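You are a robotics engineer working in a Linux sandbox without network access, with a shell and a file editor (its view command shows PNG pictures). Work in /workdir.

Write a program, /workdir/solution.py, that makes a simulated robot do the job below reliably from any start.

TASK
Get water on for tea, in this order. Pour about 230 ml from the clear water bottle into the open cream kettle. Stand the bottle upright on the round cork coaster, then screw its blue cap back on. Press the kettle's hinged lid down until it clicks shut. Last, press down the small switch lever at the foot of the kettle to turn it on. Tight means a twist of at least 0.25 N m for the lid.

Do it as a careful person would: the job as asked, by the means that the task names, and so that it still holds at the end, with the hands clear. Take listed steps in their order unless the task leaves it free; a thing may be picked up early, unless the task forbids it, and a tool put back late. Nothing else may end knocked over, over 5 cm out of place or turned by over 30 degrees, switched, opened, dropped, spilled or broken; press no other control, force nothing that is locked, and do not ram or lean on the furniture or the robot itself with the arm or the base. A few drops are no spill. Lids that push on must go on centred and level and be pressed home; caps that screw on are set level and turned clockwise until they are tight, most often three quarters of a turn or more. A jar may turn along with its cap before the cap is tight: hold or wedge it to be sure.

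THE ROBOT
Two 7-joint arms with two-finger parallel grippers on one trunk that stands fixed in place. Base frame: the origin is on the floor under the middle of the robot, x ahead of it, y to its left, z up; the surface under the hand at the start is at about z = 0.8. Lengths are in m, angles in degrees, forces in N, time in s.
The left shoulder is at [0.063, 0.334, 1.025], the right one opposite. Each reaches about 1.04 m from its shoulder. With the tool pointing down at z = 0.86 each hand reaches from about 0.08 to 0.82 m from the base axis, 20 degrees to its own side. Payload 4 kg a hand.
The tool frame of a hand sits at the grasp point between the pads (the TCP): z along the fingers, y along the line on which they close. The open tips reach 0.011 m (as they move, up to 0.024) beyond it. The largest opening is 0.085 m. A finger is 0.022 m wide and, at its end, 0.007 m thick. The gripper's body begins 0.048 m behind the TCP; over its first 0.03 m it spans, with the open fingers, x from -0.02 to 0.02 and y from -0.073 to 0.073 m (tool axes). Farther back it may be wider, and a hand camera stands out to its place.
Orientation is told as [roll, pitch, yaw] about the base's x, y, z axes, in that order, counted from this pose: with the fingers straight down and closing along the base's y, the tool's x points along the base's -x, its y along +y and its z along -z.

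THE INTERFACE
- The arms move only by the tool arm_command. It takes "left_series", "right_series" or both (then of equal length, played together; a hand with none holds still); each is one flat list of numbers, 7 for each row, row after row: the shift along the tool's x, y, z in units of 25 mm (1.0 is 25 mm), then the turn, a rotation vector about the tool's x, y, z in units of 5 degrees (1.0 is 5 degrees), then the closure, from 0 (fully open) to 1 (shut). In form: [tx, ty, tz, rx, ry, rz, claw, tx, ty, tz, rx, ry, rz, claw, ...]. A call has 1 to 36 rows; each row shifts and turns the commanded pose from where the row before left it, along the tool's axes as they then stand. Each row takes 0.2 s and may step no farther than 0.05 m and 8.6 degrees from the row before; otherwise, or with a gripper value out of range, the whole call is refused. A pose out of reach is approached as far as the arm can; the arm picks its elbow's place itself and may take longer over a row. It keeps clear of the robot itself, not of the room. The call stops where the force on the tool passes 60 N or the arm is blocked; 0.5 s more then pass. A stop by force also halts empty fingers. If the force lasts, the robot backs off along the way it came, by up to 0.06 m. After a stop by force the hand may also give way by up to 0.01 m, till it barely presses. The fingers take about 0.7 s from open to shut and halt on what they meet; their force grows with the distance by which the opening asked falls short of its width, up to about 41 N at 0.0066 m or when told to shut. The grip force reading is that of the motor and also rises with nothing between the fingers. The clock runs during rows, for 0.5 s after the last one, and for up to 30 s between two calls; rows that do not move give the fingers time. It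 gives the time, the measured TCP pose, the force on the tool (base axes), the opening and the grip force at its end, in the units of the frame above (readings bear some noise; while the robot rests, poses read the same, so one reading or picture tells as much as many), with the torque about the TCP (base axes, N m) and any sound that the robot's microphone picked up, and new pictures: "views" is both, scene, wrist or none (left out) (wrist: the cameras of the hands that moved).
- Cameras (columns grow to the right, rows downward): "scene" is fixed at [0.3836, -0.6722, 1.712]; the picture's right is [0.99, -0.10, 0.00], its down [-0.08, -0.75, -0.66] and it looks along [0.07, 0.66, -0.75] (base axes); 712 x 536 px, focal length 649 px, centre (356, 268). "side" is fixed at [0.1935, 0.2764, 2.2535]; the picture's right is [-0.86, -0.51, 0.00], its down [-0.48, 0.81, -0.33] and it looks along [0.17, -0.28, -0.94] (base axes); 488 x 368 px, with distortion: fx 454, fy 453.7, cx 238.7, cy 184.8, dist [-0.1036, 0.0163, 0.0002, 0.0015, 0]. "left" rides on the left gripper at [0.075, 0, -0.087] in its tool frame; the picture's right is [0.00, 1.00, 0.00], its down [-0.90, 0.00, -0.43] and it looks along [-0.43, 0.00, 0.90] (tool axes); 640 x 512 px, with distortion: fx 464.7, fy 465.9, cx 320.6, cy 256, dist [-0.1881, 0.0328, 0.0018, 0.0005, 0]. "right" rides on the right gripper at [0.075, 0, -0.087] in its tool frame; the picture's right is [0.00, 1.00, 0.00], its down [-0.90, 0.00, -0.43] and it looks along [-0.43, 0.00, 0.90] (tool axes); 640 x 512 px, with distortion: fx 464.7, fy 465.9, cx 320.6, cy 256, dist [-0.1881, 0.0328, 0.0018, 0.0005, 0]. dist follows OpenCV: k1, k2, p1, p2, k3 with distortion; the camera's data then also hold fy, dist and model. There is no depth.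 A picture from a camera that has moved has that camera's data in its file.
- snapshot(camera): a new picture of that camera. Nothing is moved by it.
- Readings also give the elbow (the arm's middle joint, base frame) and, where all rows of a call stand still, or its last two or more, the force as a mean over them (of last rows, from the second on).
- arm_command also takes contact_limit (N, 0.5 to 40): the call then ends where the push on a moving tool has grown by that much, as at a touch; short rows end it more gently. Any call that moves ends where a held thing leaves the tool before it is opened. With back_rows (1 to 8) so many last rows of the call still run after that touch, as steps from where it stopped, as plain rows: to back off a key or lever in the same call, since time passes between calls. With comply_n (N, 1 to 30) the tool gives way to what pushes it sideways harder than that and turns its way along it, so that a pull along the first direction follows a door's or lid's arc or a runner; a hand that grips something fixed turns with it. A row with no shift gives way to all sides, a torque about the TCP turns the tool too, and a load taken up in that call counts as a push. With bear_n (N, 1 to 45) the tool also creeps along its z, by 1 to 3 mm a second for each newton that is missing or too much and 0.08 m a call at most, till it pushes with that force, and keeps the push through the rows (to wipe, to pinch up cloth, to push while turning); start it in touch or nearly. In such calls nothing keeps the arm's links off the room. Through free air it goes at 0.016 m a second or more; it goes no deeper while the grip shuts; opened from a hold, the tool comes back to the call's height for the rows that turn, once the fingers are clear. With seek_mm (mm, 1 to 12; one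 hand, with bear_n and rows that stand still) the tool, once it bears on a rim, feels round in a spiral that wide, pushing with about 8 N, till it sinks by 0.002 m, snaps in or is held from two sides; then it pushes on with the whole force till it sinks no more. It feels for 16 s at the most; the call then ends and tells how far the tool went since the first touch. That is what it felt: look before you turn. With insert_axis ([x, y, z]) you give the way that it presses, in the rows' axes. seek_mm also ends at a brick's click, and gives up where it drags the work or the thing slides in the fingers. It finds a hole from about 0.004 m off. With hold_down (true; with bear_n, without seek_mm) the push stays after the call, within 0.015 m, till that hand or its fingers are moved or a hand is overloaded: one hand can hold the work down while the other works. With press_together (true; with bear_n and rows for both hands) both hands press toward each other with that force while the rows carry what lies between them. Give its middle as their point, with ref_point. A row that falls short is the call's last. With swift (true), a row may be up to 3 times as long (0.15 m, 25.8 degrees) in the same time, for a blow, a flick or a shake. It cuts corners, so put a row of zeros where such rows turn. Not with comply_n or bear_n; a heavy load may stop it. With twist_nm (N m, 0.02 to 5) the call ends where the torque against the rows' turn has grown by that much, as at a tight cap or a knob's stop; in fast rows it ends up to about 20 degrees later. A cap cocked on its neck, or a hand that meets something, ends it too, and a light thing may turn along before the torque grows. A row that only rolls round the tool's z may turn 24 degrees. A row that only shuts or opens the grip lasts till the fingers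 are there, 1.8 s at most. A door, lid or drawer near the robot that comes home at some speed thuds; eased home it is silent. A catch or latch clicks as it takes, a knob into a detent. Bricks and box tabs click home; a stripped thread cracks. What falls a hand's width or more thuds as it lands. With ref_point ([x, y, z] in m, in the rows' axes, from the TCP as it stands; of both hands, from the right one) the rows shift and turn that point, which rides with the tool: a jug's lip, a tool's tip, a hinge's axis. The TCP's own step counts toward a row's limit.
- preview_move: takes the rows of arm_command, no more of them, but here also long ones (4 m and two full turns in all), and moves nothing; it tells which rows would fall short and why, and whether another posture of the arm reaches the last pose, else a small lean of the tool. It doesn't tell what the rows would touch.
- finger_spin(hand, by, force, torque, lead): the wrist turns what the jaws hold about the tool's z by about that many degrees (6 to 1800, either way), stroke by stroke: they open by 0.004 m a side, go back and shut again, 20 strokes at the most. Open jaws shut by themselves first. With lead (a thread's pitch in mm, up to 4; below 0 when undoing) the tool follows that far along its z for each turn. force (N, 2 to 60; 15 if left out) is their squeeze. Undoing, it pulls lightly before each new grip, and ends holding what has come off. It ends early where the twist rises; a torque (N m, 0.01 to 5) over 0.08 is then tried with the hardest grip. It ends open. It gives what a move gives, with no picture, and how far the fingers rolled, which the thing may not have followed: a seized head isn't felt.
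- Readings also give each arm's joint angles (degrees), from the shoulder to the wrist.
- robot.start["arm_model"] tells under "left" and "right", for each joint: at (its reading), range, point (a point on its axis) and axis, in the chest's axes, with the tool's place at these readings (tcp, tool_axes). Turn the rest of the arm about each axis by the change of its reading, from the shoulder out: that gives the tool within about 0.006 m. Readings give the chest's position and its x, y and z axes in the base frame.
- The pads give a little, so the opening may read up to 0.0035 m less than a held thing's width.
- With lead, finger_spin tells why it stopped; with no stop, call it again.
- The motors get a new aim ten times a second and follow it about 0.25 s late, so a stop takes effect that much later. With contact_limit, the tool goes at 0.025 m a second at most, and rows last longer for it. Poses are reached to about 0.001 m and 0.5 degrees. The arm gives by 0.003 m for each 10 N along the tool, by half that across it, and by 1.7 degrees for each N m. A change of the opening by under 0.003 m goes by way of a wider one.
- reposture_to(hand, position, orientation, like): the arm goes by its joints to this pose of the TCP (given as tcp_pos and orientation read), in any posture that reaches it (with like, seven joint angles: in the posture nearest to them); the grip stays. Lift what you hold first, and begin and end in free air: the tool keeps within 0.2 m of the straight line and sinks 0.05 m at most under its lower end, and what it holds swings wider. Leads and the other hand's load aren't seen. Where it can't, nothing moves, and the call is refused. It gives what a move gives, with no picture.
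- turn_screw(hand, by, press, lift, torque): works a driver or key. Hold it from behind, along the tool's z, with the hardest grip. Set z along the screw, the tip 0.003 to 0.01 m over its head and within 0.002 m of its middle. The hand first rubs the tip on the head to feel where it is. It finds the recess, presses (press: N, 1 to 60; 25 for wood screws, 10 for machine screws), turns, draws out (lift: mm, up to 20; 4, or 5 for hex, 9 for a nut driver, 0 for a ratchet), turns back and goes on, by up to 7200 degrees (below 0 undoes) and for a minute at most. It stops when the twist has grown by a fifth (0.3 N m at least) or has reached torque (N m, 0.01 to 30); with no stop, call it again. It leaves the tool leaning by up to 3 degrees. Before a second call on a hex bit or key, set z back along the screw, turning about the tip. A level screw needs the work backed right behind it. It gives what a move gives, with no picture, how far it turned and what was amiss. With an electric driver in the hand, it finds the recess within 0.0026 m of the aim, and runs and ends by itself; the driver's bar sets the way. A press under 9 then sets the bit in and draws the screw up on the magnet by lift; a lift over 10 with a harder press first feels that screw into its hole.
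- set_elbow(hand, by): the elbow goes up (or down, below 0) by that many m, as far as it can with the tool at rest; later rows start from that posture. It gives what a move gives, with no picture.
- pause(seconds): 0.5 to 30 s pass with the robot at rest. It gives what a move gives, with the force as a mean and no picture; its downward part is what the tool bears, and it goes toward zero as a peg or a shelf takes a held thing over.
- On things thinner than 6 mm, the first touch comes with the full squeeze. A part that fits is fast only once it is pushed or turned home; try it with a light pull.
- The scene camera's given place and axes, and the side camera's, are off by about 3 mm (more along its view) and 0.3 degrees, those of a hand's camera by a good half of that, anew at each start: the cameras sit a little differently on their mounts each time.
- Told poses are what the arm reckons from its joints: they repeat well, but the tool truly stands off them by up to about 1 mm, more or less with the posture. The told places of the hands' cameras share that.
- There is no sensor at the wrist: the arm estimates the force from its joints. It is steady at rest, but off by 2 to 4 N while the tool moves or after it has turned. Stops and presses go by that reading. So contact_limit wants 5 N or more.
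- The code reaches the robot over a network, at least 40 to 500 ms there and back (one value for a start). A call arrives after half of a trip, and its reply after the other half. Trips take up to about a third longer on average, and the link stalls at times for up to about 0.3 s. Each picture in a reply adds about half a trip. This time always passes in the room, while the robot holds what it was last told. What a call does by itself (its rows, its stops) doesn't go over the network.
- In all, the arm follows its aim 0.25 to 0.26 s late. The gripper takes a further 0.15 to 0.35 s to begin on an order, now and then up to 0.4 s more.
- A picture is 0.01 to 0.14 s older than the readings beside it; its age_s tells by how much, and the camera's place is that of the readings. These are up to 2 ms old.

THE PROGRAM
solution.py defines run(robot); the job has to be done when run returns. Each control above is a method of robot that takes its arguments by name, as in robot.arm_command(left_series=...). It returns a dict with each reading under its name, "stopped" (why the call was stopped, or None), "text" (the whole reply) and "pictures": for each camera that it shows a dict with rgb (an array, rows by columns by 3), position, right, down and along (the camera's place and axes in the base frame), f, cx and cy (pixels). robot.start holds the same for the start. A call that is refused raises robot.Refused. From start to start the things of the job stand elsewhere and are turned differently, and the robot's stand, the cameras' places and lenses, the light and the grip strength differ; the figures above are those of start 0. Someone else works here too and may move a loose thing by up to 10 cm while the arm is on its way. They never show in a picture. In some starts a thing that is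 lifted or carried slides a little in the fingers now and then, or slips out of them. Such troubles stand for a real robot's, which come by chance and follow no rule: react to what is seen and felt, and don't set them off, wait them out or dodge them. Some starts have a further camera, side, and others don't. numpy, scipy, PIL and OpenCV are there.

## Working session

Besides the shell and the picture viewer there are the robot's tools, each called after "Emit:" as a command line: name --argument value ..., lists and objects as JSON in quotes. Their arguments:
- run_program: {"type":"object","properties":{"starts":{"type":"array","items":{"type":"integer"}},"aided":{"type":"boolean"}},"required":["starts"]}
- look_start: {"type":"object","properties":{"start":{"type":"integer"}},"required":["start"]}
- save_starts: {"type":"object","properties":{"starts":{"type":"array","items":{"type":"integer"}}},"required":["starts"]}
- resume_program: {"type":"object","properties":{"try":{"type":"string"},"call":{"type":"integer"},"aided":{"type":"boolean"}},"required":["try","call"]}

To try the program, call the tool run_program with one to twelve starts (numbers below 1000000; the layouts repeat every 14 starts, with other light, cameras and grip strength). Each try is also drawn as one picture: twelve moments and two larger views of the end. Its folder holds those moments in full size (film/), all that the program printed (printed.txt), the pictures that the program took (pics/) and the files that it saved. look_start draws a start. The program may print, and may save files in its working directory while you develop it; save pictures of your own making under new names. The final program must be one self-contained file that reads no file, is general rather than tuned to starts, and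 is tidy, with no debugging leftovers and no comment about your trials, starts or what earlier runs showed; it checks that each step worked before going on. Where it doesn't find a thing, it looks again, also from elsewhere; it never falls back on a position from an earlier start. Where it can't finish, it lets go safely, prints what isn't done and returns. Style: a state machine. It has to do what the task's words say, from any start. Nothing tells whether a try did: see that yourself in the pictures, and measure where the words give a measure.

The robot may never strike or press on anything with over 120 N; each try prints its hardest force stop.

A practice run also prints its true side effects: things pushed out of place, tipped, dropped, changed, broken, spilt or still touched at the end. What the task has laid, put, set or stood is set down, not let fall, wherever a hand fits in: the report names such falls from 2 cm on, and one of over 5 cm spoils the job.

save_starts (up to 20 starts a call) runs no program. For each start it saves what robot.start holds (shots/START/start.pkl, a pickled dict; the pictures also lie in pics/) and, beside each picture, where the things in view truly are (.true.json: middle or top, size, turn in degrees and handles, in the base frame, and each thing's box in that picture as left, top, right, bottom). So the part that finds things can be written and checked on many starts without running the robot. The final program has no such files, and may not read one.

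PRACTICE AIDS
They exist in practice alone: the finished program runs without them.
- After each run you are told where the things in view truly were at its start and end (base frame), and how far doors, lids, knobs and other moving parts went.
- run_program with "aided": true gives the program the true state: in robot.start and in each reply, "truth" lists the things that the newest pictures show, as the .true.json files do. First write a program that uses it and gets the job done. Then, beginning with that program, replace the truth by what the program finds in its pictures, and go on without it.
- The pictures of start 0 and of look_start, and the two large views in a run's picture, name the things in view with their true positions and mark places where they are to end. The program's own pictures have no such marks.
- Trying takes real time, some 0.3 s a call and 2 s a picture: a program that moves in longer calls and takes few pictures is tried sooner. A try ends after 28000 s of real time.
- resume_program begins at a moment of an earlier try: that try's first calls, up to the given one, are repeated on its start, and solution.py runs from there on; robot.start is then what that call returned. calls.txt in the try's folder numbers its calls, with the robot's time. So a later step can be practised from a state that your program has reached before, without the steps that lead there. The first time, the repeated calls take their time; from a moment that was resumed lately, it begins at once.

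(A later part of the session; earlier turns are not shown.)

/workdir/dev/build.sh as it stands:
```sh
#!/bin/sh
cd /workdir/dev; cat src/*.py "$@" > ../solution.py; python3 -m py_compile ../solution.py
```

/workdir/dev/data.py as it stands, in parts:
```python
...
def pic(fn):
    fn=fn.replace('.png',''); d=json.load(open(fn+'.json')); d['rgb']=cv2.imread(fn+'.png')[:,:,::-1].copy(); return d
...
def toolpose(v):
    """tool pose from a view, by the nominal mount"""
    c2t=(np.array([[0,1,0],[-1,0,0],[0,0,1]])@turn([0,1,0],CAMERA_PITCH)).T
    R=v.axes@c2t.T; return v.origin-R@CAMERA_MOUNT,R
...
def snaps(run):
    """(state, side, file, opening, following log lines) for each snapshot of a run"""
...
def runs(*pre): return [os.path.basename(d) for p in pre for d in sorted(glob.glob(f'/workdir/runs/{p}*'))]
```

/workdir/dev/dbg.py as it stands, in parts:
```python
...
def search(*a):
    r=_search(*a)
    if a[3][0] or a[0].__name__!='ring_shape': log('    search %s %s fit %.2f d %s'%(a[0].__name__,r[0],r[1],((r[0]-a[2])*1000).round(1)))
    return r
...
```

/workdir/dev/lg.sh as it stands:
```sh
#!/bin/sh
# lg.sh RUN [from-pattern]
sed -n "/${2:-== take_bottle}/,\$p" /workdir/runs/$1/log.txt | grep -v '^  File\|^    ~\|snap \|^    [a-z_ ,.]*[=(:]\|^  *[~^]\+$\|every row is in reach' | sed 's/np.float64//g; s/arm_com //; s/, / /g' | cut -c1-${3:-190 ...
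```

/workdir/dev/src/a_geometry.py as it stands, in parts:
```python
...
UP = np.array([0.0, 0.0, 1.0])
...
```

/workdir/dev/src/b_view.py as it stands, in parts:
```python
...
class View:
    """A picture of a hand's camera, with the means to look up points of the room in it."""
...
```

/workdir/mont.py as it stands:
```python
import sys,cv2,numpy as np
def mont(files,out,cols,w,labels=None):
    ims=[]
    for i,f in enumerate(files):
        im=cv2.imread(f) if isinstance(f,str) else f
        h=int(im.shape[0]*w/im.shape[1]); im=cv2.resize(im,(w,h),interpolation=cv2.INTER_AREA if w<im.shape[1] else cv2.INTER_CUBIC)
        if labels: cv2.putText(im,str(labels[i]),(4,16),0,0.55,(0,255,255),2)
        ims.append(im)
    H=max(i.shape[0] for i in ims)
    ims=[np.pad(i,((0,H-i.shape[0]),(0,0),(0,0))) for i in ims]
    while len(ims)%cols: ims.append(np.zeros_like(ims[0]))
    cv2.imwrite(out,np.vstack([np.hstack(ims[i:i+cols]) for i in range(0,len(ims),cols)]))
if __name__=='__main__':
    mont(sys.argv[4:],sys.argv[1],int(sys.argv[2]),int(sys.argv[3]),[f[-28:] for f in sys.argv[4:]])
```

```bash
cd /workdir && for r in runs/02[0-2]_* runs/01[5-9]_*; do grep -h -B1 -A1 '^== screw_cap' $r/log.txt | grep -v '^==' | tr '\n' ' ' | sed -E "s/ q \[[^]]*\]//g; s/\{[^}]*\}//g; s/stopped in row[^]]*//" | cut -c1-330 | sed "s|^|$(basename $r) |"; echo; done | grep .
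```

```text
020_start26 156 arm_com l t 377.8 [0.4366, 0.3997, 1.0387] w 0.0316 F [2.0, -2.0, 1.4]  ["] 157 finger_ l t 406.0 [0.4365, 0.3986, 1.0358] w 0.0476 F [1.4, 0.1, 0.8]  ['fingers rolled: 251.0', 'strokes: 4', 'stopped: the twist at the wrist rose to the torque asked for'] 
020_start27 156 arm_com l t 380.6 [0.4953, 0.2879, 1.0389] w 0.0316 F [-0.1, 0.8, 1.1]  ["] 157 finger_ l t 400.0 [0.496, 0.2879, 1.0359] w 0.0475 F [-1.9, 0.4, -0.1]  ['fingers rolled: 272.0', 'strokes: 3', 'stopped: the twist at the wrist rose to the torque asked for'] 
020_start28 154 arm_com l t 370.8 [0.4261, 0.2582, 1.0385] w 0.0317 F [-3.2, -0.3, 1.1]  ["] 155 finger_ l t 399.7 [0.4266, 0.2592, 1.0358] w 0.0473 F [-2.4, 0.7, 3.2]  ['fingers rolled: 272.0', 'strokes: 4', 'stopped: the twist at the wrist rose to the torque asked for'] 
020_start29 155 arm_com l t 416.5 [0.4747, 0.3165, 1.0378] w 0.0313 F [0.8, 0.7, -1.0]  ['the left tool went since the first touch: [-0.002, -0.0009, -0.0063]', '] 156 finger_ l t 436.6 [0.4748, 0.3155, 1.0349] w 0.0473 F [0.0, -0.9, -3.6]  ['fingers rolled: 247.0', 'strokes: 3', 'stopped: the twist at the wrist rose to the torque asked for
020_start30 207 arm_com l t 466.7 [0.4096, 0.2919, 1.0381] w 0.0317 F [0.0, 1.5, 0.9]  ["] 208 finger_ l t 495.7 [0.41, 0.2922, 1.0352] w 0.0472 F [0.3, -0.4, 2.0]  ['fingers rolled: 259.0', 'strokes: 4', 'stopped: the twist at the wrist rose to the torque asked for'] 
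020_start31 155 arm_com l t 389.6 [0.5277, 0.2655, 1.0369] w 0.0312 F [-0.2, 0.8, 1.5]  ['the left tool went since the first touch: [0.0006, -0.004, -0.0062]', '] 156 finger_ l t 408.7 [0.5282, 0.2642, 1.0344] w 0.0473 F [-0.4, 0.2, -0.9]  ['fingers rolled: 263.0', 'strokes: 3', 'stopped: the twist at the wrist rose to the torque asked for'
020_start32 155 arm_com l t 412.8 [0.4483, 0.3601, 1.0394] w 0.0316 F [2.2, 2.1, 1.0]  ["] 156 finger_ l t 441.6 [0.4491, 0.359, 1.0373] w 0.0476 F [0.4, 3.0, 1.5]  ['fingers rolled: 259.0', 'strokes: 4', 'stopped: the twist at the wrist rose to the torque asked for'] 
020_start33 154 arm_com l t 395.2 [0.5815, 0.396, 1.038] w 0.0316 F [-0.9, 1.5, 2.4]  ["] 155 finger_ l t 423.8 [0.5821, 0.3966, 1.0351] w 0.0472 F [-2.2, 0.1, 0.0]  ['fingers rolled: 270.0', 'strokes: 4', 'stopped: the twist at the wrist rose to the torque asked for'] 
020_start34 200 arm_com l t 498.2 [0.4444, 0.3043, 1.0356] w 0.0312 F [-0.2, 2.1, 1.2]  ['the left tool went since the first touch: [0.0013, -0.0032, -0.0065]', '] 201 finger_ l t 534.7 [0.4437, 0.3051, 1.0337] w 0.0475 F [2.3, 1.9, 1.0]  ['fingers rolled: 272.0', 'strokes: 5', 'stopped: the twist at the wrist rose to the torque asked for']
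020_start35 198 arm_com l t 461.3 [0.4651, 0.3168, 1.0378] w 0.0316 F [-0.1, -0.3, -2.1]  ["] 199 finger_ l t 480.7 [0.4661, 0.3194, 1.035] w 0.0476 F [1.1, -1.8, 0.4]  ['fingers rolled: 248.0', 'strokes: 3', 'stopped: the twist at the wrist rose to the torque asked for'] 
020_start36 157 arm_com l t 377.2 [0.4505, 0.2663, 1.0388] w 0.0316 F [-1.2, 0.2, 1.7]  ['the left tool went since the first touch: [-0.0003, -0.003, -0.0062]', '] 158 finger_ l t 406.0 [0.4505, 0.2664, 1.0357] w 0.0471 F [-2.7, 2.6, -0.7]  ['fingers rolled: 271.0', 'strokes: 4', 'stopped: the twist at the wrist rose to the torque asked for
020_start37 156 arm_com l t 369.6 [0.5283, 0.2905, 1.0367] w 0.0314 F [-0.5, 0.9, 1.3]  ["] 157 finger_ l t 389.1 [0.5291, 0.2907, 1.0343] w 0.0477 F [-0.6, 1.4, 1.3]  ['fingers rolled: 263.0', 'strokes: 3', 'stopped: the twist at the wrist rose to the torque asked for'] 
021_start40 102 arm_com l t 234.6 [0.4311, 0.4013, 1.0382] w 0.0315 F [0.6, 0.7, 0.4]  ["] 103 finger_ l t 263.4 [0.431, 0.401, 1.0358] w 0.0471 F [-0.6, 0.3, -0.8]  ['fingers rolled: 251.0', 'strokes: 4', 'stopped: the twist at the wrist rose to the torque asked for'] 
021_start41 102 arm_com l t 232.0 [0.5015, 0.2879, 1.0392] w 0.0316 F [0.7, 1.3, 0.7]  ['the left tool went since the first touch: [-0.0013, -0.0007, -0.0063]', '] 103 finger_ l t 251.5 [0.5018, 0.2889, 1.0359] w 0.0476 F [-0.8, 1.5, -1.0]  ['fingers rolled: 263.0', 'strokes: 3', 'stopped: the twist at the wrist rose to the torque asked for
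021_start42 196 arm_com l t 491.7 [0.4299, 0.2647, 1.0393] w 0.0317 F [1.8, 0.9, 0.6]  ['stops so far: 1, the hardest at 71 N', "] 197 finger_ l t 512.1 [0.4308, 0.2627, 1.0369] w 0.0472 F [2.8, 0.0, -1.3]  ['stops so far: 1, the hardest at 71 N', 'fingers rolled: 272.0', 'strokes: 3', 'stopped: the twist at the wrist rose to the torque ask
021_start43 168 arm_com l t 383.7 [0.4745, 0.3029, 1.0373] w 0.0313 F [-0.2, -1.0, 0.8]  ['the left tool went since the first touch: [-0.0012, -0.0041, -0.0064]', 'stops so far: 1, the hardest at 63 N', '] 169 finger_ l t 412.4 [0.4754, 0.3046, 1.0343] w 0.0473 F [-1.2, -0.2, -0.8]  ['stops so far: 1, the hardest at 63 N', 'fingers rolled: 
021_start44 130 arm_com l t 255.2 [0.4022, 0.2943, 1.0383] w 0.0312 F [-0.3, -0.2, 0.2]  ["] 131 finger_ l t 284.0 [0.4021, 0.2934, 1.0365] w 0.0473 F [1.8, -2.0, -1.4]  ['fingers rolled: 259.0', 'strokes: 4', 'stopped: the twist at the wrist rose to the torque asked for'] 
021_start48 101 arm_com l t 242.8 [0.4446, 0.3045, 1.039] w 0.0311 F [0.1, 0.9, 2.3]  ["] 102 finger_ l t 271.7 [0.4443, 0.3025, 1.0365] w 0.0474 F [-0.3, 2.0, 0.6]  ['fingers rolled: 259.0', 'strokes: 4', 'stopped: the twist at the wrist rose to the torque asked for'] 
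021_start49 163 arm_com l t 396.4 [0.4683, 0.3218, 1.0387] w 0.0315 F [2.6, 1.0, -0.2]  ["] 164 finger_ l t 415.9 [0.4687, 0.3218, 1.0359] w 0.0476 F [4.1, 1.2, 0.3]  ['fingers rolled: 247.0', 'strokes: 3', 'stopped: the twist at the wrist rose to the torque asked for'] 
022_start38 101 arm_com l t 225.8 [0.6029, 0.3561, 1.0385] w 0.0313 F [-0.2, 1.9, 0.4]  ["] 102 finger_ l t 255.2 [0.6027, 0.3536, 1.0359] w 0.0477 F [-0.7, 1.7, -3.1]  ['fingers rolled: 259.0', 'strokes: 4', 'stopped: the twist at the wrist rose to the torque asked for'] 
022_start39 103 arm_com l t 251.7 [0.4425, 0.2834, 1.0381] w 0.0312 F [-0.6, 0.2, 0.2]  ['the left tool went since the first touch: [0.0006, -0.0027, -0.0062]', '] 104 finger_ l t 280.5 [0.4429, 0.2836, 1.0357] w 0.0465 F [0.9, -0.4, -0.8]  ['fingers rolled: 271.0', 'strokes: 4', 'stopped: the twist at the wrist rose to the torque asked for
022_start43 87 arm_com l t 211.7 [0.4772, 0.3057, 1.0389] w 0.0313 F [-1.1, -0.3, 1.1]  ['the left tool went since the first touch: [0.0, -0.0031, -0.0062]', '] 88 finger_ l t 240.9 [0.4772, 0.308, 1.036] w 0.0473 F [-1.3, -0.6, 0.8]  ['fingers rolled: 259.0', 'strokes: 4', 'stopped: the twist at the wrist rose to the torque asked for'] 
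022_start45 132 arm_com l t 279.8 [0.5247, 0.2645, 1.0388] w 0.0313 F [1.0, 1.8, 0.1]  ["] 133 finger_ l t 299.7 [0.5253, 0.2648, 1.0356] w 0.0462 F [-0.3, -0.1, -3.1]  ['fingers rolled: 263.0', 'strokes: 3', 'stopped: the twist at the wrist rose to the torque asked for'] 
022_start46 117 arm_com l t 250.7 [0.4425, 0.3548, 1.0415] w 0.0308 F [-0.4, 0.8, 0.4]  ["] 118 finger_ l t 293.7 [0.4428, 0.3502, 1.0397] w 0.0465 F [0.6, 1.2, 0.1]  ['heard: thud', 'fingers rolled: 250.0', 'strokes: 4', 'stopped: the twist at the wrist rose to the torque asked for'] 
022_start49 102 arm_com l t 254.4 [0.4678, 0.3183, 1.0384] w 0.0315 F [-0.2, 0.9, 1.0]  ["] 103 finger_ l t 283.4 [0.4685, 0.3188, 1.0361] w 0.0476 F [-0.9, 0.7, -0.7]  ['fingers rolled: 258.0', 'strokes: 4', 'stopped: the twist at the wrist rose to the torque asked for'] 
022_start50 147 arm_com l t 331.6 [0.4509, 0.2704, 1.0386] w 0.0312 F [1.9, 1.4, 1.0]  ["] 148 finger_ l t 360.5 [0.4514, 0.2702, 1.0361] w 0.0464 F [1.5, 1.4, -1.0]  ['fingers rolled: 271.0', 'strokes: 4', 'stopped: the twist at the wrist rose to the torque asked for'] 
022_start51 103 arm_com l t 221.5 [0.5275, 0.2872, 1.0383] w 0.0312 F [0.0, -0.6, 1.7]  ["] 104 finger_ l t 241.8 [0.5276, 0.2878, 1.0352] w 0.0472 F [1.0, -0.4, -0.4]  ['fingers rolled: 263.0', 'strokes: 3', 'stopped: the twist at the wrist rose to the torque asked for'] 
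022_start55 102 arm_com l t 243.4 [0.501, 0.2867, 1.0393] w 0.0313 F [-0.4, 0.6, 1.2]  ["] 103 finger_ l t 271.9 [0.5016, 0.2874, 1.0373] w 0.0471 F [-0.2, 0.3, 1.0]  ['fingers rolled: 259.0', 'strokes: 4', 'stopped: the twist at the wrist rose to the torque asked for'] 
022_start56 99 arm_com l t 243.1 [0.4325, 0.2648, 1.0395] w 0.0312 F [-0.7, 1.2, 0.0]  ["] 100 finger_ l t 271.9 [0.4316, 0.2596, 1.0381] w 0.0472 F [-0.4, 3.3, -3.0]  ['fingers rolled: 277.0', 'strokes: 4', 'stopped: the twist at the wrist rose to the torque asked for'] 
022_start58 99 arm_com l t 257.2 [0.4119, 0.2949, 1.0388] w 0.0312 F [1.0, -2.5, -0.9]  ["] 100 finger_ l t 286.1 [0.412, 0.2939, 1.0366] w 0.0476 F [-1.7, -0.9, -1.5]  ['fingers rolled: 259.0', 'strokes: 4', 'stopped: the twist at the wrist rose to the torque asked for'] 
015_start5     look_at_held_cap [-0.0005 -0.0043  0.0255] 82 arm_com l t 191.5 [0.5866, 0.3806, 1.0791] w 0.0312 F [0.0, -0.2, 2.0]   
016_start15     look_at_held_cap [-0.0007 -0.0017  0.0268] 80 arm_com l t 207.1 [0.4755, 0.2924, 1.0801] w 0.0316 F [1.4, 3.7, -2.0]   --     look_at_held_cap [-0.0013 -0.0013  0.0259] 150 arm_com l t 366.7 [0.4706, 0.2937, 1.0806] w 0.0312 F [-0.7, -0.4, 1.7]   --     look_at_held_cap [-0.002  -0.0019  0.0273] 218 arm_com l t 523.4 [0.4701
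017_start21     look_at_held_cap [ 0.0011 -0.0012  0.0257] 81 arm_com l t 192.4 [0.47, 0.2993, 1.0798] w 0.0316 F [2.6, 1.8, 0.4]   
017_start22     look_at_held_cap [-0.001   0.0003  0.0266] 81 arm_com l t 207.5 [0.4512, 0.2506, 1.0802] w 0.0317 F [-1.5, -1.0, 0.7]   
017_start23     look_at_held_cap [-0.0004  0.0019  0.026 ] 111 arm_com l t 245.9 [0.5309, 0.2677, 1.0799] w 0.0316 F [0.2, 0.3, 0.7]   
017_start24     look_at_held_cap [-0.0015  0.0015  0.0266] 129 arm_com l t 297.2 [0.6057, 0.3365, 1.0797] w 0.0313 F [0.0, 0.6, -0.2]   
017_start25     look_at_held_cap [-0.0002 -0.0026  0.0266] 137 arm_com l t 359.1 [0.446, 0.2636, 1.0802] w 0.0315 F [3.3, -2.6, 0.8]  ['stops so far: 2'] 
```

```bash
cd /workdir && python3 -c "
import cv2,numpy as np
d='runs/022_start46/pics/'
ims=[cv2.imread(d+f+'.png') for f in ('124_left','134_left','141_left','150_right')]
cv2.imwrite('v/a46.png',np.vstack([np.hstack(ims[:2]),np.hstack(ims[2:])]))
"; ls runs/022_start46/film
```

```text
00_0s.png
01_23s.png
02_42s.png
03_74s.png
04_93s.png
05_115s.png
06_136s.png
07_165s.png
08_205s.png
09_242s.png
10_328s.png
11_371s.png
```

View /workdir/v/a46.png

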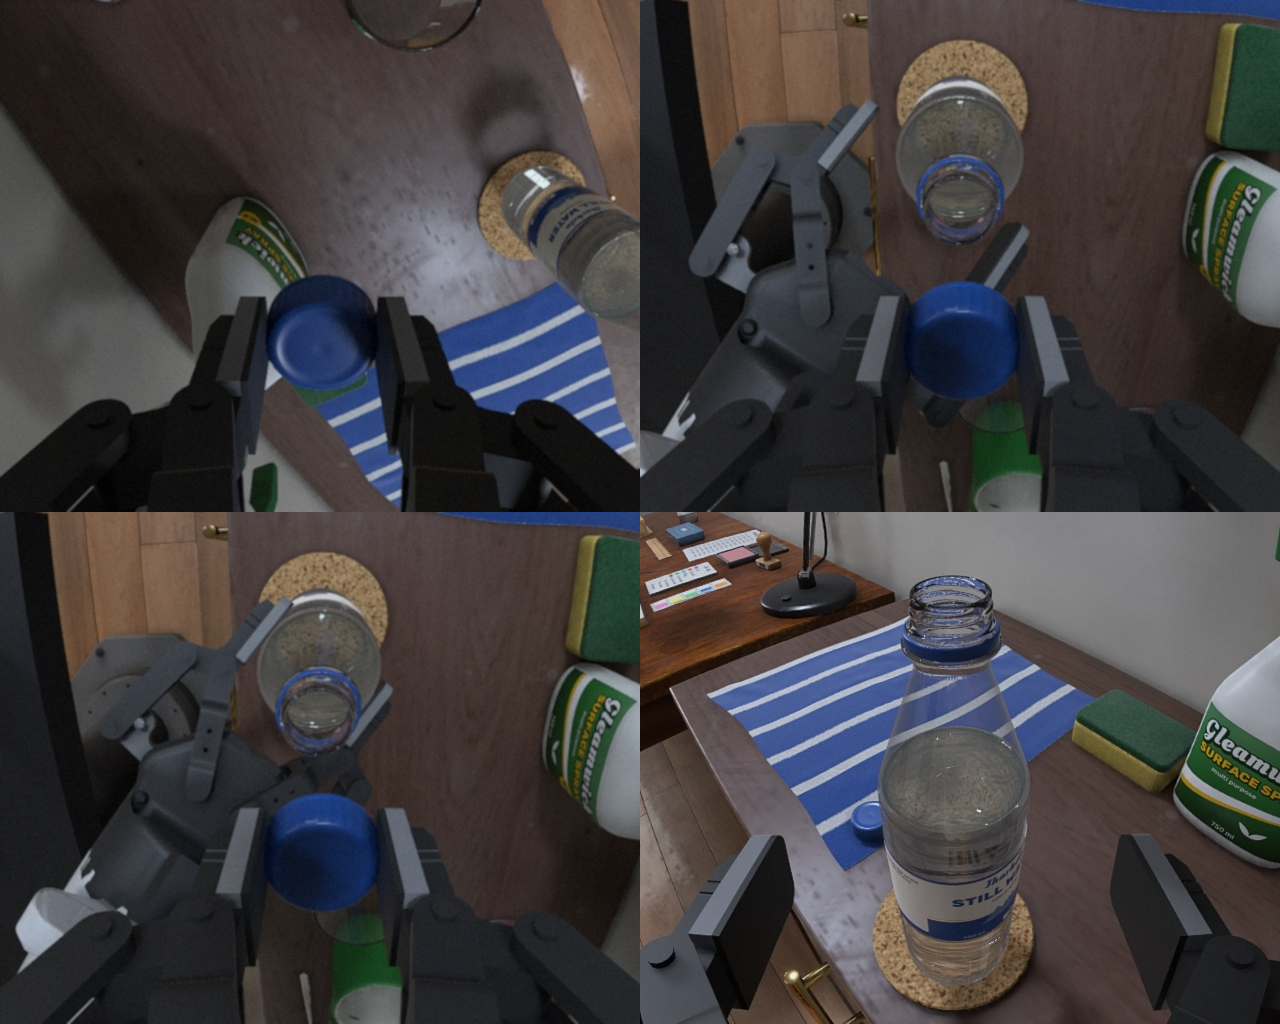

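```bash
cd /workdir && python3 -c "
import cv2,numpy as np
d='runs/022_start46/pics/'
ims=[cv2.resize(np.clip(cv2.imread(d+f+'.png')[250:430,220:420]*1.8,0,255).astype('u1'),None,fx=2.2,fy=2.2,interpolation=cv2.INTER_CUBIC) for f in ('119_left','124_left','130_left','134_left','138_left','141_left')]
cv2.imwrite('v/a46.png',np.vstack([np.hstack(ims[:3]),np.hstack(ims[3:])]))
"; ls runs/022_start46/pics | grep -v 'png\|[a-z].json' | head; grep -h 'TRUTH lid0.03' runs/02[0-2]*/log.txt | awk -F'->' '{print $2}' | awk '{print $3,$4}' | sort | uniq -c | sort -k2 | head -50
```

```text
      4 0.806] 0
      1 0.808] 2
      1 0.816] 0
      4 0.817] 0
      1 0.817] 1
      7 0.818] 0
      1 0.818] 1
      5 0.819] 0
      2 0.819] 1
     29 1.016] 0
      1 1.058] 1
     10 1.059] 0
      3 1.059] 1
     16 1.061] 0
      2 1.061] 1
      3 1.062] 0
      2 1.062] 1
      2 1.062] 2
      1 1.063] 0
      1 1.063] 1
      1 1.064] 0
     15 1.06] 0
      6 1.06] 1
```

View /workdir/v/a46.png

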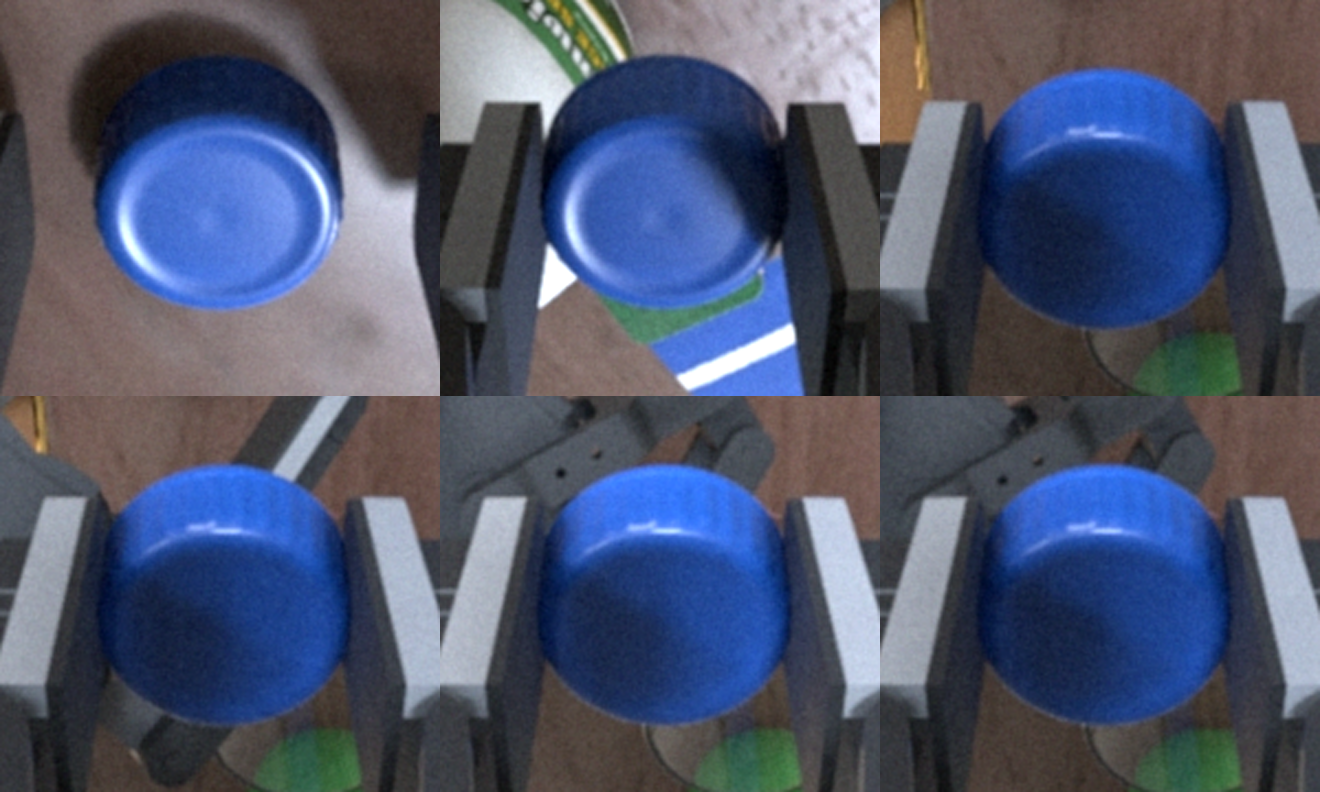

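```bash
cd /workdir && grep -h 'seek_mm' runs/0*/log.txt | sed -E 's/.*seek_mm.: [0-9]+\}//; s/went since the first touch: \[[^]]*\]//; s/stops so far[^N]*N//' | sort | uniq -c | sort -rn | cut -c1-420 | head; cat > dev/t44.py <<'E'
from data import *
for run in runs('020','021','022'):
    ref=None
    for s in snaps(run):
        m=re.search(r'look_at_held_cap (\[.*\])',s['after'])
        if not m: continue
        v=View(pic(s['file']),s['w']); p,R=toolpose(v)
        c=np.array([float(x) for x in m[1][1:-1].split()]); c=s['pos']+R@c
        fits={dz:search(cap_shape,[v],c+dz*UP,(0.008,0.008,0),0.002) for dz in np.arange(-.008,.0101,.001)}
        b=max(fits,key=lambda k:fits[k][1])
        t=s['truth'].get('lid0.03')
        print(run,s['state'],'dz %.0f'%(b*1000),'fit %.2f/%.2f'%(fits[b][1],fits[min(fits,key=abs)][1]),'err z',None if t is None else round((c[2]+b+.006-t[2])*1000,1),'true dz',None if t is None else round((t[2]-.006-c[2])*1000,1),'dxy',((fits[b][0]-c)[:2]*1000).round(1))
E
cd dev; python3 t44.py
```

```text
     10  ['the left tool ', 'stopped in row 4 (left hand): it sank and bears again, or is held from two sides; the commanded pose is now the measured one']
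      1  ['the left tool ']
      1  ['the left tool ', 'stops so far: 2', 'stopped in row 4 (left hand): it sank and bears again, or is held from two sides; the commanded pose is now the measured one']
      1  ['the left tool ', '', 'stopped in row 4 (left hand): it sank and bears again, or is held from two sides; the commanded pose is now the measured one']
020_start26 take_cap dz -7 fit 0.96/0.84 err z -7.8 true dz 0.8 dxy [-4.8 -1.8]
020_start26 take_cap dz -7 fit 0.98/0.86 err z -7.1 true dz 0.1 dxy [-3.9 -0.1]
020_start26 set_cap dz -6 fit 0.97/0.88 err z -7.0 true dz 1.0 dxy [ 0.  -3.1]
020_start27 take_cap dz 4 fit 0.96/0.95 err z 3.7 true dz 0.3 dxy [ 2.  -0.6]
020_start27 take_cap dz 1 fit 0.98/0.97 err z 0.5 true dz 0.5 dxy [0.1 0.9]
020_start27 set_cap dz -1 fit 0.89/0.89 err z -0.4 true dz -0.6 dxy [ 0.1 -0.6]
020_start28 take_cap dz -5 fit 0.98/0.98 err z -4.7 true dz -0.3 dxy [-2.6  1. ]
020_start28 take_cap dz -5 fit 0.98/0.97 err z -5.1 true dz 0.1 dxy [-2.5  1. ]
020_start28 set_cap dz -5 fit 0.98/0.89 err z -5.7 true dz 0.7 dxy [ 0.4 -3.1]
020_start29 take_cap dz -1 fit 0.88/0.87 err z -0.8 true dz -0.2 dxy [-0.8 -0.6]
020_start29 take_cap dz -1 fit 0.88/0.88 err z -1.3 true dz 0.3 dxy [-0.2  0.1]
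020_start29 set_cap dz -1 fit 0.89/0.89 err z -2.2 true dz 1.2 dxy [-0.1 -0.3]
020_start30 take_cap dz -4 fit 0.98/0.97 err z -4.9 true dz 0.9 dxy [-2.4  0.9]
020_start30 take_cap dz -4 fit 0.98/0.98 err z -4.5 true dz 0.5 dxy [-1.6  0.5]
020_start30 set_cap dz -4 fit 0.98/0.89 err z -5.0 true dz 1.0 dxy [ 0.3 -2.3]
020_start31 take_cap dz -1 fit 0.97/0.96 err z -0.7 true dz -0.3 dxy [-0.2 -0.4]
020_start31 take_cap dz 3 fit 0.95/0.94 err z 0.9 true dz 2.1 dxy [ 1.4 -0.3]
020_start31 set_cap dz 4 fit 0.89/0.86 err z 2.3 true dz 1.7 dxy [-0.6  1.8]
020_start32 take_cap dz 0 fit 0.96/0.96 err z -0.3 true dz 0.3 dxy [0.1 0. ]
020_start32 take_cap dz -1 fit 0.98/0.98 err z -1.8 true dz 0.8 dxy [-0.7  0.7]
020_start32 set_cap dz -2 fit 0.98/0.98 err z -2.7 true dz 0.7 dxy [ 0.3 -1.1]
020_start33 take_cap dz -6 fit 0.89/0.78 err z -6.4 true dz 0.4 dxy [-2.6  1. ]
020_start33 take_cap dz -8 fit 0.95/0.88 err z -8.6 true dz 0.6 dxy [-4.1  1.6]
020_start33 set_cap dz -6 fit 1.00/0.98 err z -6.6 true dz 0.6 dxy [ 0.5 -3.6]
020_start34 take_cap dz -1 fit 0.87/0.87 err z -1.4 true dz 0.4 dxy [-0.4  0.2]
020_start34 take_cap dz -1 fit 0.89/0.89 err z -2.2 true dz 1.2 dxy [-0.5  0.4]
020_start34 set_cap dz 0 fit 0.89/0.89 err z -1.8 true dz 1.8 dxy [-0.   0.1]
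020_start35 take_cap dz -3 fit 0.98/0.96 err z -3.0 true dz 0.0 dxy [-1.1  0.4]
020_start35 take_cap dz -4 fit 0.98/0.98 err z -4.8 true dz 0.8 dxy [-1.9  0.7]
020_start35 set_cap dz -5 fit 0.98/0.89 err z -5.9 true dz 0.9 dxy [ 0.  -2.9]
020_start36 take_cap dz -4 fit 0.96/0.87 err z -3.4 true dz -0.6 dxy [-1.7  0.9]
020_start36 take_cap dz -6 fit 0.96/0.88 err z -6.4 true dz 0.4 dxy [-3.4  1. ]
020_start36 set_cap dz -4 fit 0.98/0.98 err z -4.6 true dz 0.6 dxy [ 0.4 -2.1]
020_start37 take_cap dz -6 fit 0.98/0.93 err z -6.3 true dz 0.3 dxy [-2.9  1.1]
020_start37 take_cap dz 0 fit 0.97/0.97 err z -2.3 true dz 2.3 dxy [-0.   0.1]
020_start37 set_cap dz -4 fit 0.98/0.89 err z -6.2 true dz 2.2 dxy [ 0.1 -2.5]
021_start40 take_cap dz -3 fit 0.88/0.84 err z -3.6 true dz 0.6 dxy [-1.3  0.1]
021_start40 take_cap dz -5 fit 0.98/0.89 err z -6.1 true dz 1.1 dxy [-1.9  1.4]
021_start40 set_cap dz -4 fit 0.99/0.98 err z -4.4 true dz 0.4 dxy [ 0.  -2.1]
021_start41 take_cap dz -5 fit 0.90/0.86 err z -6.0 true dz 1.0 dxy [-2.1  1.1]
021_start41 take_cap dz -5 fit 0.97/0.86 err z -5.6 true dz 0.6 dxy [-2.4  1.2]
021_start41 set_cap dz -4 fit 1.00/1.00 err z -4.6 true dz 0.6 dxy [ 0.4 -2.1]
021_start42 take_cap dz -6 fit 0.98/0.97 err z -6.0 true dz 0.0 dxy [-2.9  1.2]
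021_start42 take_cap dz -5 fit 0.97/0.94 err z -5.7 true dz 0.7 dxy [-2.4  0.9]
021_start42 set_cap dz -6 fit 1.00/0.89 err z -6.6 true dz 0.6 dxy [ 0.7 -3.5]
021_start42 take_cap dz -4 fit 0.98/0.95 err z -4.7 true dz 0.7 dxy [-2.5  1.3]
021_start42 take_cap dz -7 fit 0.96/0.94 err z -6.4 true dz -0.6 dxy [-3.4  1.7]
021_start42 set_cap dz -5 fit 0.98/0.89 err z -5.7 true dz 0.7 dxy [ 0.4 -3.7]
021_start43 take_cap dz -1 fit 0.94/0.92 err z -1.7 true dz 0.7 dxy [-0.5  0.3]
021_start43 take_cap dz -2 fit 0.94/0.93 err z -1.3 true dz -0.7 dxy [-1.1  0.9]
021_start43 set_cap dz 0 fit 0.89/0.89 err z -2.7 true dz 2.7 dxy [0.6 0.4]
021_start44 take_cap dz 5 fit 0.95/0.77 err z 4.4 true dz 0.6 dxy [ 2.9 -0.5]
021_start44 take_cap dz 7 fit 0.85/0.59 err z 5.5 true dz 1.5 dxy [ 4.1 -1.2]
021_start44 take_cap dz 2 fit 0.89/0.81 err z 1.0 true dz 1.0 dxy [ 1.4 -0.4]
021_start44 set_cap dz 2 fit 0.87/0.61 err z 1.8 true dz 0.2 dxy [0. 1.]
021_start48 take_cap dz 1 fit 0.91/0.91 err z 0.8 true dz 0.2 dxy [ 0.5 -0.6]
021_start48 take_cap dz -5 fit 0.93/0.90 err z -5.5 true dz 0.5 dxy [-2.2  1.2]
021_start48 set_cap dz -5 fit 0.98/0.89 err z -5.2 true dz 0.2 dxy [ 0.9 -3.4]
021_start49 take_cap dz -7 fit 0.90/0.84 err z -7.1 true dz 0.1 dxy [-3.6  1.4]
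021_start49 take_cap dz -5 fit 0.96/0.86 err z -5.6 true dz 0.6 dxy [-3.   2.1]
021_start49 set_cap dz -6 fit 1.00/0.98 err z -7.0 true dz 1.0 dxy [ 0.  -3.2]
022_start38 take_cap dz -7 fit 0.79/0.62 err z -7.7 true dz 0.7 dxy [1.4 5.5]
022_start38 set_cap dz -5 fit 0.98/0.89 err z -5.9 true dz 0.9 dxy [ 0.2 -2.7]
022_start39 take_cap dz -1 fit 0.89/0.89 err z -1.3 true dz 0.3 dxy [0.4 0.5]
022_start39 set_cap dz -4 fit 0.98/0.89 err z -4.3 true dz 0.3 dxy [ 0.1 -2.1]
022_start43 take_cap dz 6 fit 0.72/0.65 err z 5.4 true dz 0.6 dxy [-1.  -3.1]
022_start43 set_cap dz -2 fit 0.89/0.89 err z -2.5 true dz 0.5 dxy [-0.5 -0.4]
022_start45 take_cap dz -5 fit 0.96/0.86 err z -5.2 true dz 0.2 dxy [ 3.1 -0.4]
022_start45 set_cap dz -6 fit 1.00/0.98 err z -5.9 true dz -0.1 dxy [ 0.1 -3.5]
022_start46 take_cap dz -4 fit 0.87/0.87 err z -3.7 true dz -0.3 dxy [1.9 1.9]
022_start46 set_cap dz 2 fit 0.89/0.72 err z -2.4 true dz 4.4 dxy [-0.6  0.6]
022_start49 take_cap dz -1 fit 0.98/0.97 err z -1.3 true dz 0.3 dxy [ 0.5 -0.1]
022_start49 set_cap dz -5 fit 1.00/0.98 err z -6.0 true dz 1.0 dxy [ 0.4 -3.1]
022_start50 take_cap dz -3 fit 0.98/0.89 err z -3.9 true dz 0.9 dxy [0.9 1.6]
022_start50 set_cap dz -4 fit 1.00/0.98 err z -4.4 true dz 0.4 dxy [ 0.4 -2.1]
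022_start51 take_cap dz 0 fit 0.69/0.69 err z -0.2 true dz 0.2 dxy [-0.  0.]
022_start51 set_cap dz -3 fit 0.95/0.89 err z -3.4 true dz 0.4 dxy [ 0.1 -1.5]
022_start55 take_cap dz 2 fit 0.95/0.94 err z 1.2 true dz 0.8 dxy [-1.4 -0.5]
022_start55 set_cap dz 0 fit 0.98/0.98 err z -1.4 true dz 1.4 dxy [ 0. -0.]
022_start56 take_cap dz -3 fit 0.73/0.68 err z -3.2 true dz 0.2 dxy [0.5 2.2]
022_start56 set_cap dz -5 fit 0.98/0.89 err z -4.8 true dz -0.2 dxy [ 0.2 -3.1]
022_start58 take_cap dz -2 fit 0.89/0.80 err z -2.1 true dz 0.1 dxy [0.9 0.8]
022_start58 set_cap dz -2 fit 0.98/0.89 err z -2.3 true dz 0.3 dxy [-0.4 -1. ]
```

```bash
cd /workdir && dev/lg.sh 022_start47 '== take_bottle' 170 | grep -v '^[0-9]* [lr] t.*w 0.085' | head -90; grep -B2 -A3 -h 'seek_mm' runs/01*/log.txt | grep seek_mm | grep -v 'it sank' | cut -c1-400; cat dev/dry.sh dev/res.py
```

```text
== take_bottle after call 24 cpu 20 lean None full None
    ranked [(15 27) (10 31) (20 22) (5 35) (25 19)]
26 repostu r t 69.2 [0.4198 0.138 1.2196] w 0.0851 q [66 15 -13 87 -115 -62 94] F [0.5 -0.5 -3.1]  
    search ring_shape [0.7967 0.1673 1.001 ] fit 0.76 d [-2.2 -3.7  0. ]
    search ring_shape [0.7984 0.1683 1.001 ] fit 0.70 d [1.7 1.  0. ]
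    search ring_shape [0.8003 0.1672 1.001 ] fit 0.85 d [ 1.9 -1.1  0. ]
34 r t 83.1 [0.7996 0.1669 0.9355] w 0.06 q [42 60 0 58 -102 -23 89] F [-0.6 1.2 -1.4]  
    search water_shape [0.     0.     0.1409] fit 0.62 d [ 0.   0.  -9.1]
    find_held_ring [3.     0.0624]
36 r t 85.7 [0.7972 0.1673 0.9503] w 0.06 q [41 59 -2 57 -104 -25 93] F [-0.2 -0.3 -4.7]  
37 r t 89.7 [0.6851 0.1362 1.1286] w 0.06 q [41 35 -11 71 -112 -37 104] F [-0.3 -0.6 -4.1]  
      TRUTH water bottle [0.803 0.167 0.907] -> [0.688 0.136 1.1] 1
    find_held_ring [4.5    0.0622]
== pour after call 38 cpu 22 lean 0.0 full 403.6759957317044
    ranked [(-35 14) (-25 8) (-15 2) (-5 -3)]
39 r t 94.3 [0.6984 -0.0284 1.132] w 0.06 q [48 52 2 36 -121 -89 92] F [-1.6 -0.3 -4.6]  
      TRUTH water bottle [0.688 0.136 1.1] -> [0.7 -0.03 1.103] 1
    find_held_ring [4.5    0.0618]
    search kettle_rim [ 0.6236 -0.1734  0.8   ] fit 0.23 d [1.9 6.4 0. ]
!! SETBACK pour the kettle's rim is not to be seen
== recover after call 40 cpu 23 lean 0.0 full 403.6759957317044
41 repostu l t 96.2 [0.4198 0.5407 1.2197] w 0.0851 q [-11 -20 12 110 12 40 -11] F [0.3 1.4 1.2]  
42 r t 97.0 [0.6983 -0.028 1.1322] w 0.06 q [48 52 2 36 -121 -89 92] F [-0.1 -1.1 -5.0]  
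    ranked [(10 15) (20 15) (0 15) (30 14) (-10 15)]
43 r t 104.3 [0.8006 0.1674 1.1304] w 0.06 q [39 55 -16 32 -122 -49 126] F [1.2 -1.2 -4.9]  
44 r t 108.0 [0.8012 0.1675 0.9605] w 0.06 q [43 60 0 52 -112 -31 97] F [0.4 -0.8 -3.6]  
45 r t 111.9 [0.8014 0.1681 0.9368] w 0.06 q [44 62 1 53 -109 -30 93] F [0.0 -1.4 -2.0] {'contact_limit': 6} ["stopped in row 16 (right hand): the force on the tool chang
46 r t 113.5 [0.8013 0.1681 0.9367] w 0.06 q [44 62 1 53 -109 -30 92] F [-0.7 2.2 -1.5] {'contact_limit': 6} ["stopped in row 5 (right hand): the force on the tool change
50 repostu r t 128.1 [0.4199 -0.3606 1.2194] w 0.0851 q [3 -27 8 114 -2 43 6] F [-0.7 1.5 -0.8]  
== survey after call 52 cpu 23 lean 0.0 full 403.6759957317044
      TRUTH water bottle [0.7 -0.03 1.103] -> [0.803 0.168 0.906] 0
    search body [ 0.6502 -0.149   0.8   ] fit 0.74 d [  40.2 -224.     0. ]
== take_bottle after call 74 cpu 41 lean 0.0 full 403.6759957317044
    ranked [(15 27) (10 31) (20 23) (5 35) (25 18)]
!! SETBACK take_bottle the right hand has no way there
== recover after call 75 cpu 45 lean 0.0 full 403.6759957317044
76 repostu l t 178.1 [0.4197 0.5399 1.2197] w 0.0851 q [-11 -20 12 110 13 40 -12] F [-0.4 0.9 0.0]  
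77 repostu r t 179.1 [0.4207 -0.3602 1.2198] w 0.0851 q [2 -27 7 114 -2 44 7] F [-0.2 2.7 0.7]  
== survey after call 79 cpu 45 lean 0.0 full 403.6759957317044
    search body [ 0.65   -0.1485  0.8   ] fit 0.74 d [  40.  -223.5    0. ]
== take_bottle after call 101 cpu 61 lean 0.0 full 403.6759957317044
    ranked [(15 27) (10 31) (20 22) (5 35) (25 17)]
!! SETBACK take_bottle the right hand has no way there
== recover after call 102 cpu 65 lean 0.0 full 403.6759957317044
103 repostu l t 226.2 [0.4198 0.5404 1.2199] w 0.0851 q [-11 -20 12 110 13 40 -12] F [0.1 1.1 1.0]  
104 repostu r t 227.2 [0.4206 -0.3605 1.2199] w 0.0851 q [3 -27 8 114 -2 44 6] F [0.0 1.6 -0.9]  
== survey after call 106 cpu 65 lean 0.0 full 403.6759957317044
    search body [ 0.6502 -0.149   0.8   ] fit 0.75 d [  40.2 -224.     0. ]
== take_bottle after call 128 cpu 81 lean 0.0 full 403.6759957317044
    ranked [(15 27) (10 31) (20 23) (5 35) (25 19)]
!! SETBACK take_bottle the right hand has no way there
== give_up after call 129 cpu 85 lean 0.0 full 403.6759957317044
130 repostu l t 274.4 [0.4204 0.5402 1.2205] w 0.0851 q [-12 -20 12 110 12 40 -12] F [0.5 1.5 -0.1]  
131 repostu r t 275.2 [0.42 -0.3599 1.2201] w 0.0851 q [2 -27 7 113 -2 44 7] F [-0.2 1.6 -0.2]  
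100 arm_com l t 231.6 [0.479, 0.3246, 1.0386] w 0.0316 q [9, 16, 11, 89, -3, 75, -88] F [-2.1, 2.5, 6.3] {'bear_n': 8, 'seek_mm': 5} ['the left tool went since the first touch: [0.0048, -0.0001, 0.0006]']
#!/bin/bash
cd /workdir/dev; export OMP_NUM_THREADS=1
python3 dry.py $1 0 1 2 3 4 5 6 > d1.txt 2>&1 & python3 dry.py $1 7 8 9 10 11 12 13 > d2.txt 2>&1; wait; (tail -14 d1.txt; tail -14 d2.txt) | tr -d "'," | cut -c1-260
import sys,glob,subprocess,re,pickle
AM=pickle.load(open('/workdir/shots/0/start.pkl','rb'))['arm_model']
run,state=sys.argv[1:3]; k=int(sys.argv[3]) if len(sys.argv)>3 else 0
f=sorted(glob.glob(f'/workdir/runs/{run}/job_*_{state}.pkl'),key=lambda x:int(re.search(r'job_(\d+)',x)[1]))[k]; n=int(re.search(r'job_(\d+)',f)[1])
open('/workdir/dev/_res.py','w').write(f'\nRESUME={open(f,"rb").read()!r}\nARM_MODEL={AM!r}\nRESUME_N={n}\nRESUME_STATE={state!r}\n')
subprocess.run(['/workdir/dev/build.sh','dbg.py','_res.py',*sys.argv[4:]]); print('resume',run,'call',n)
```

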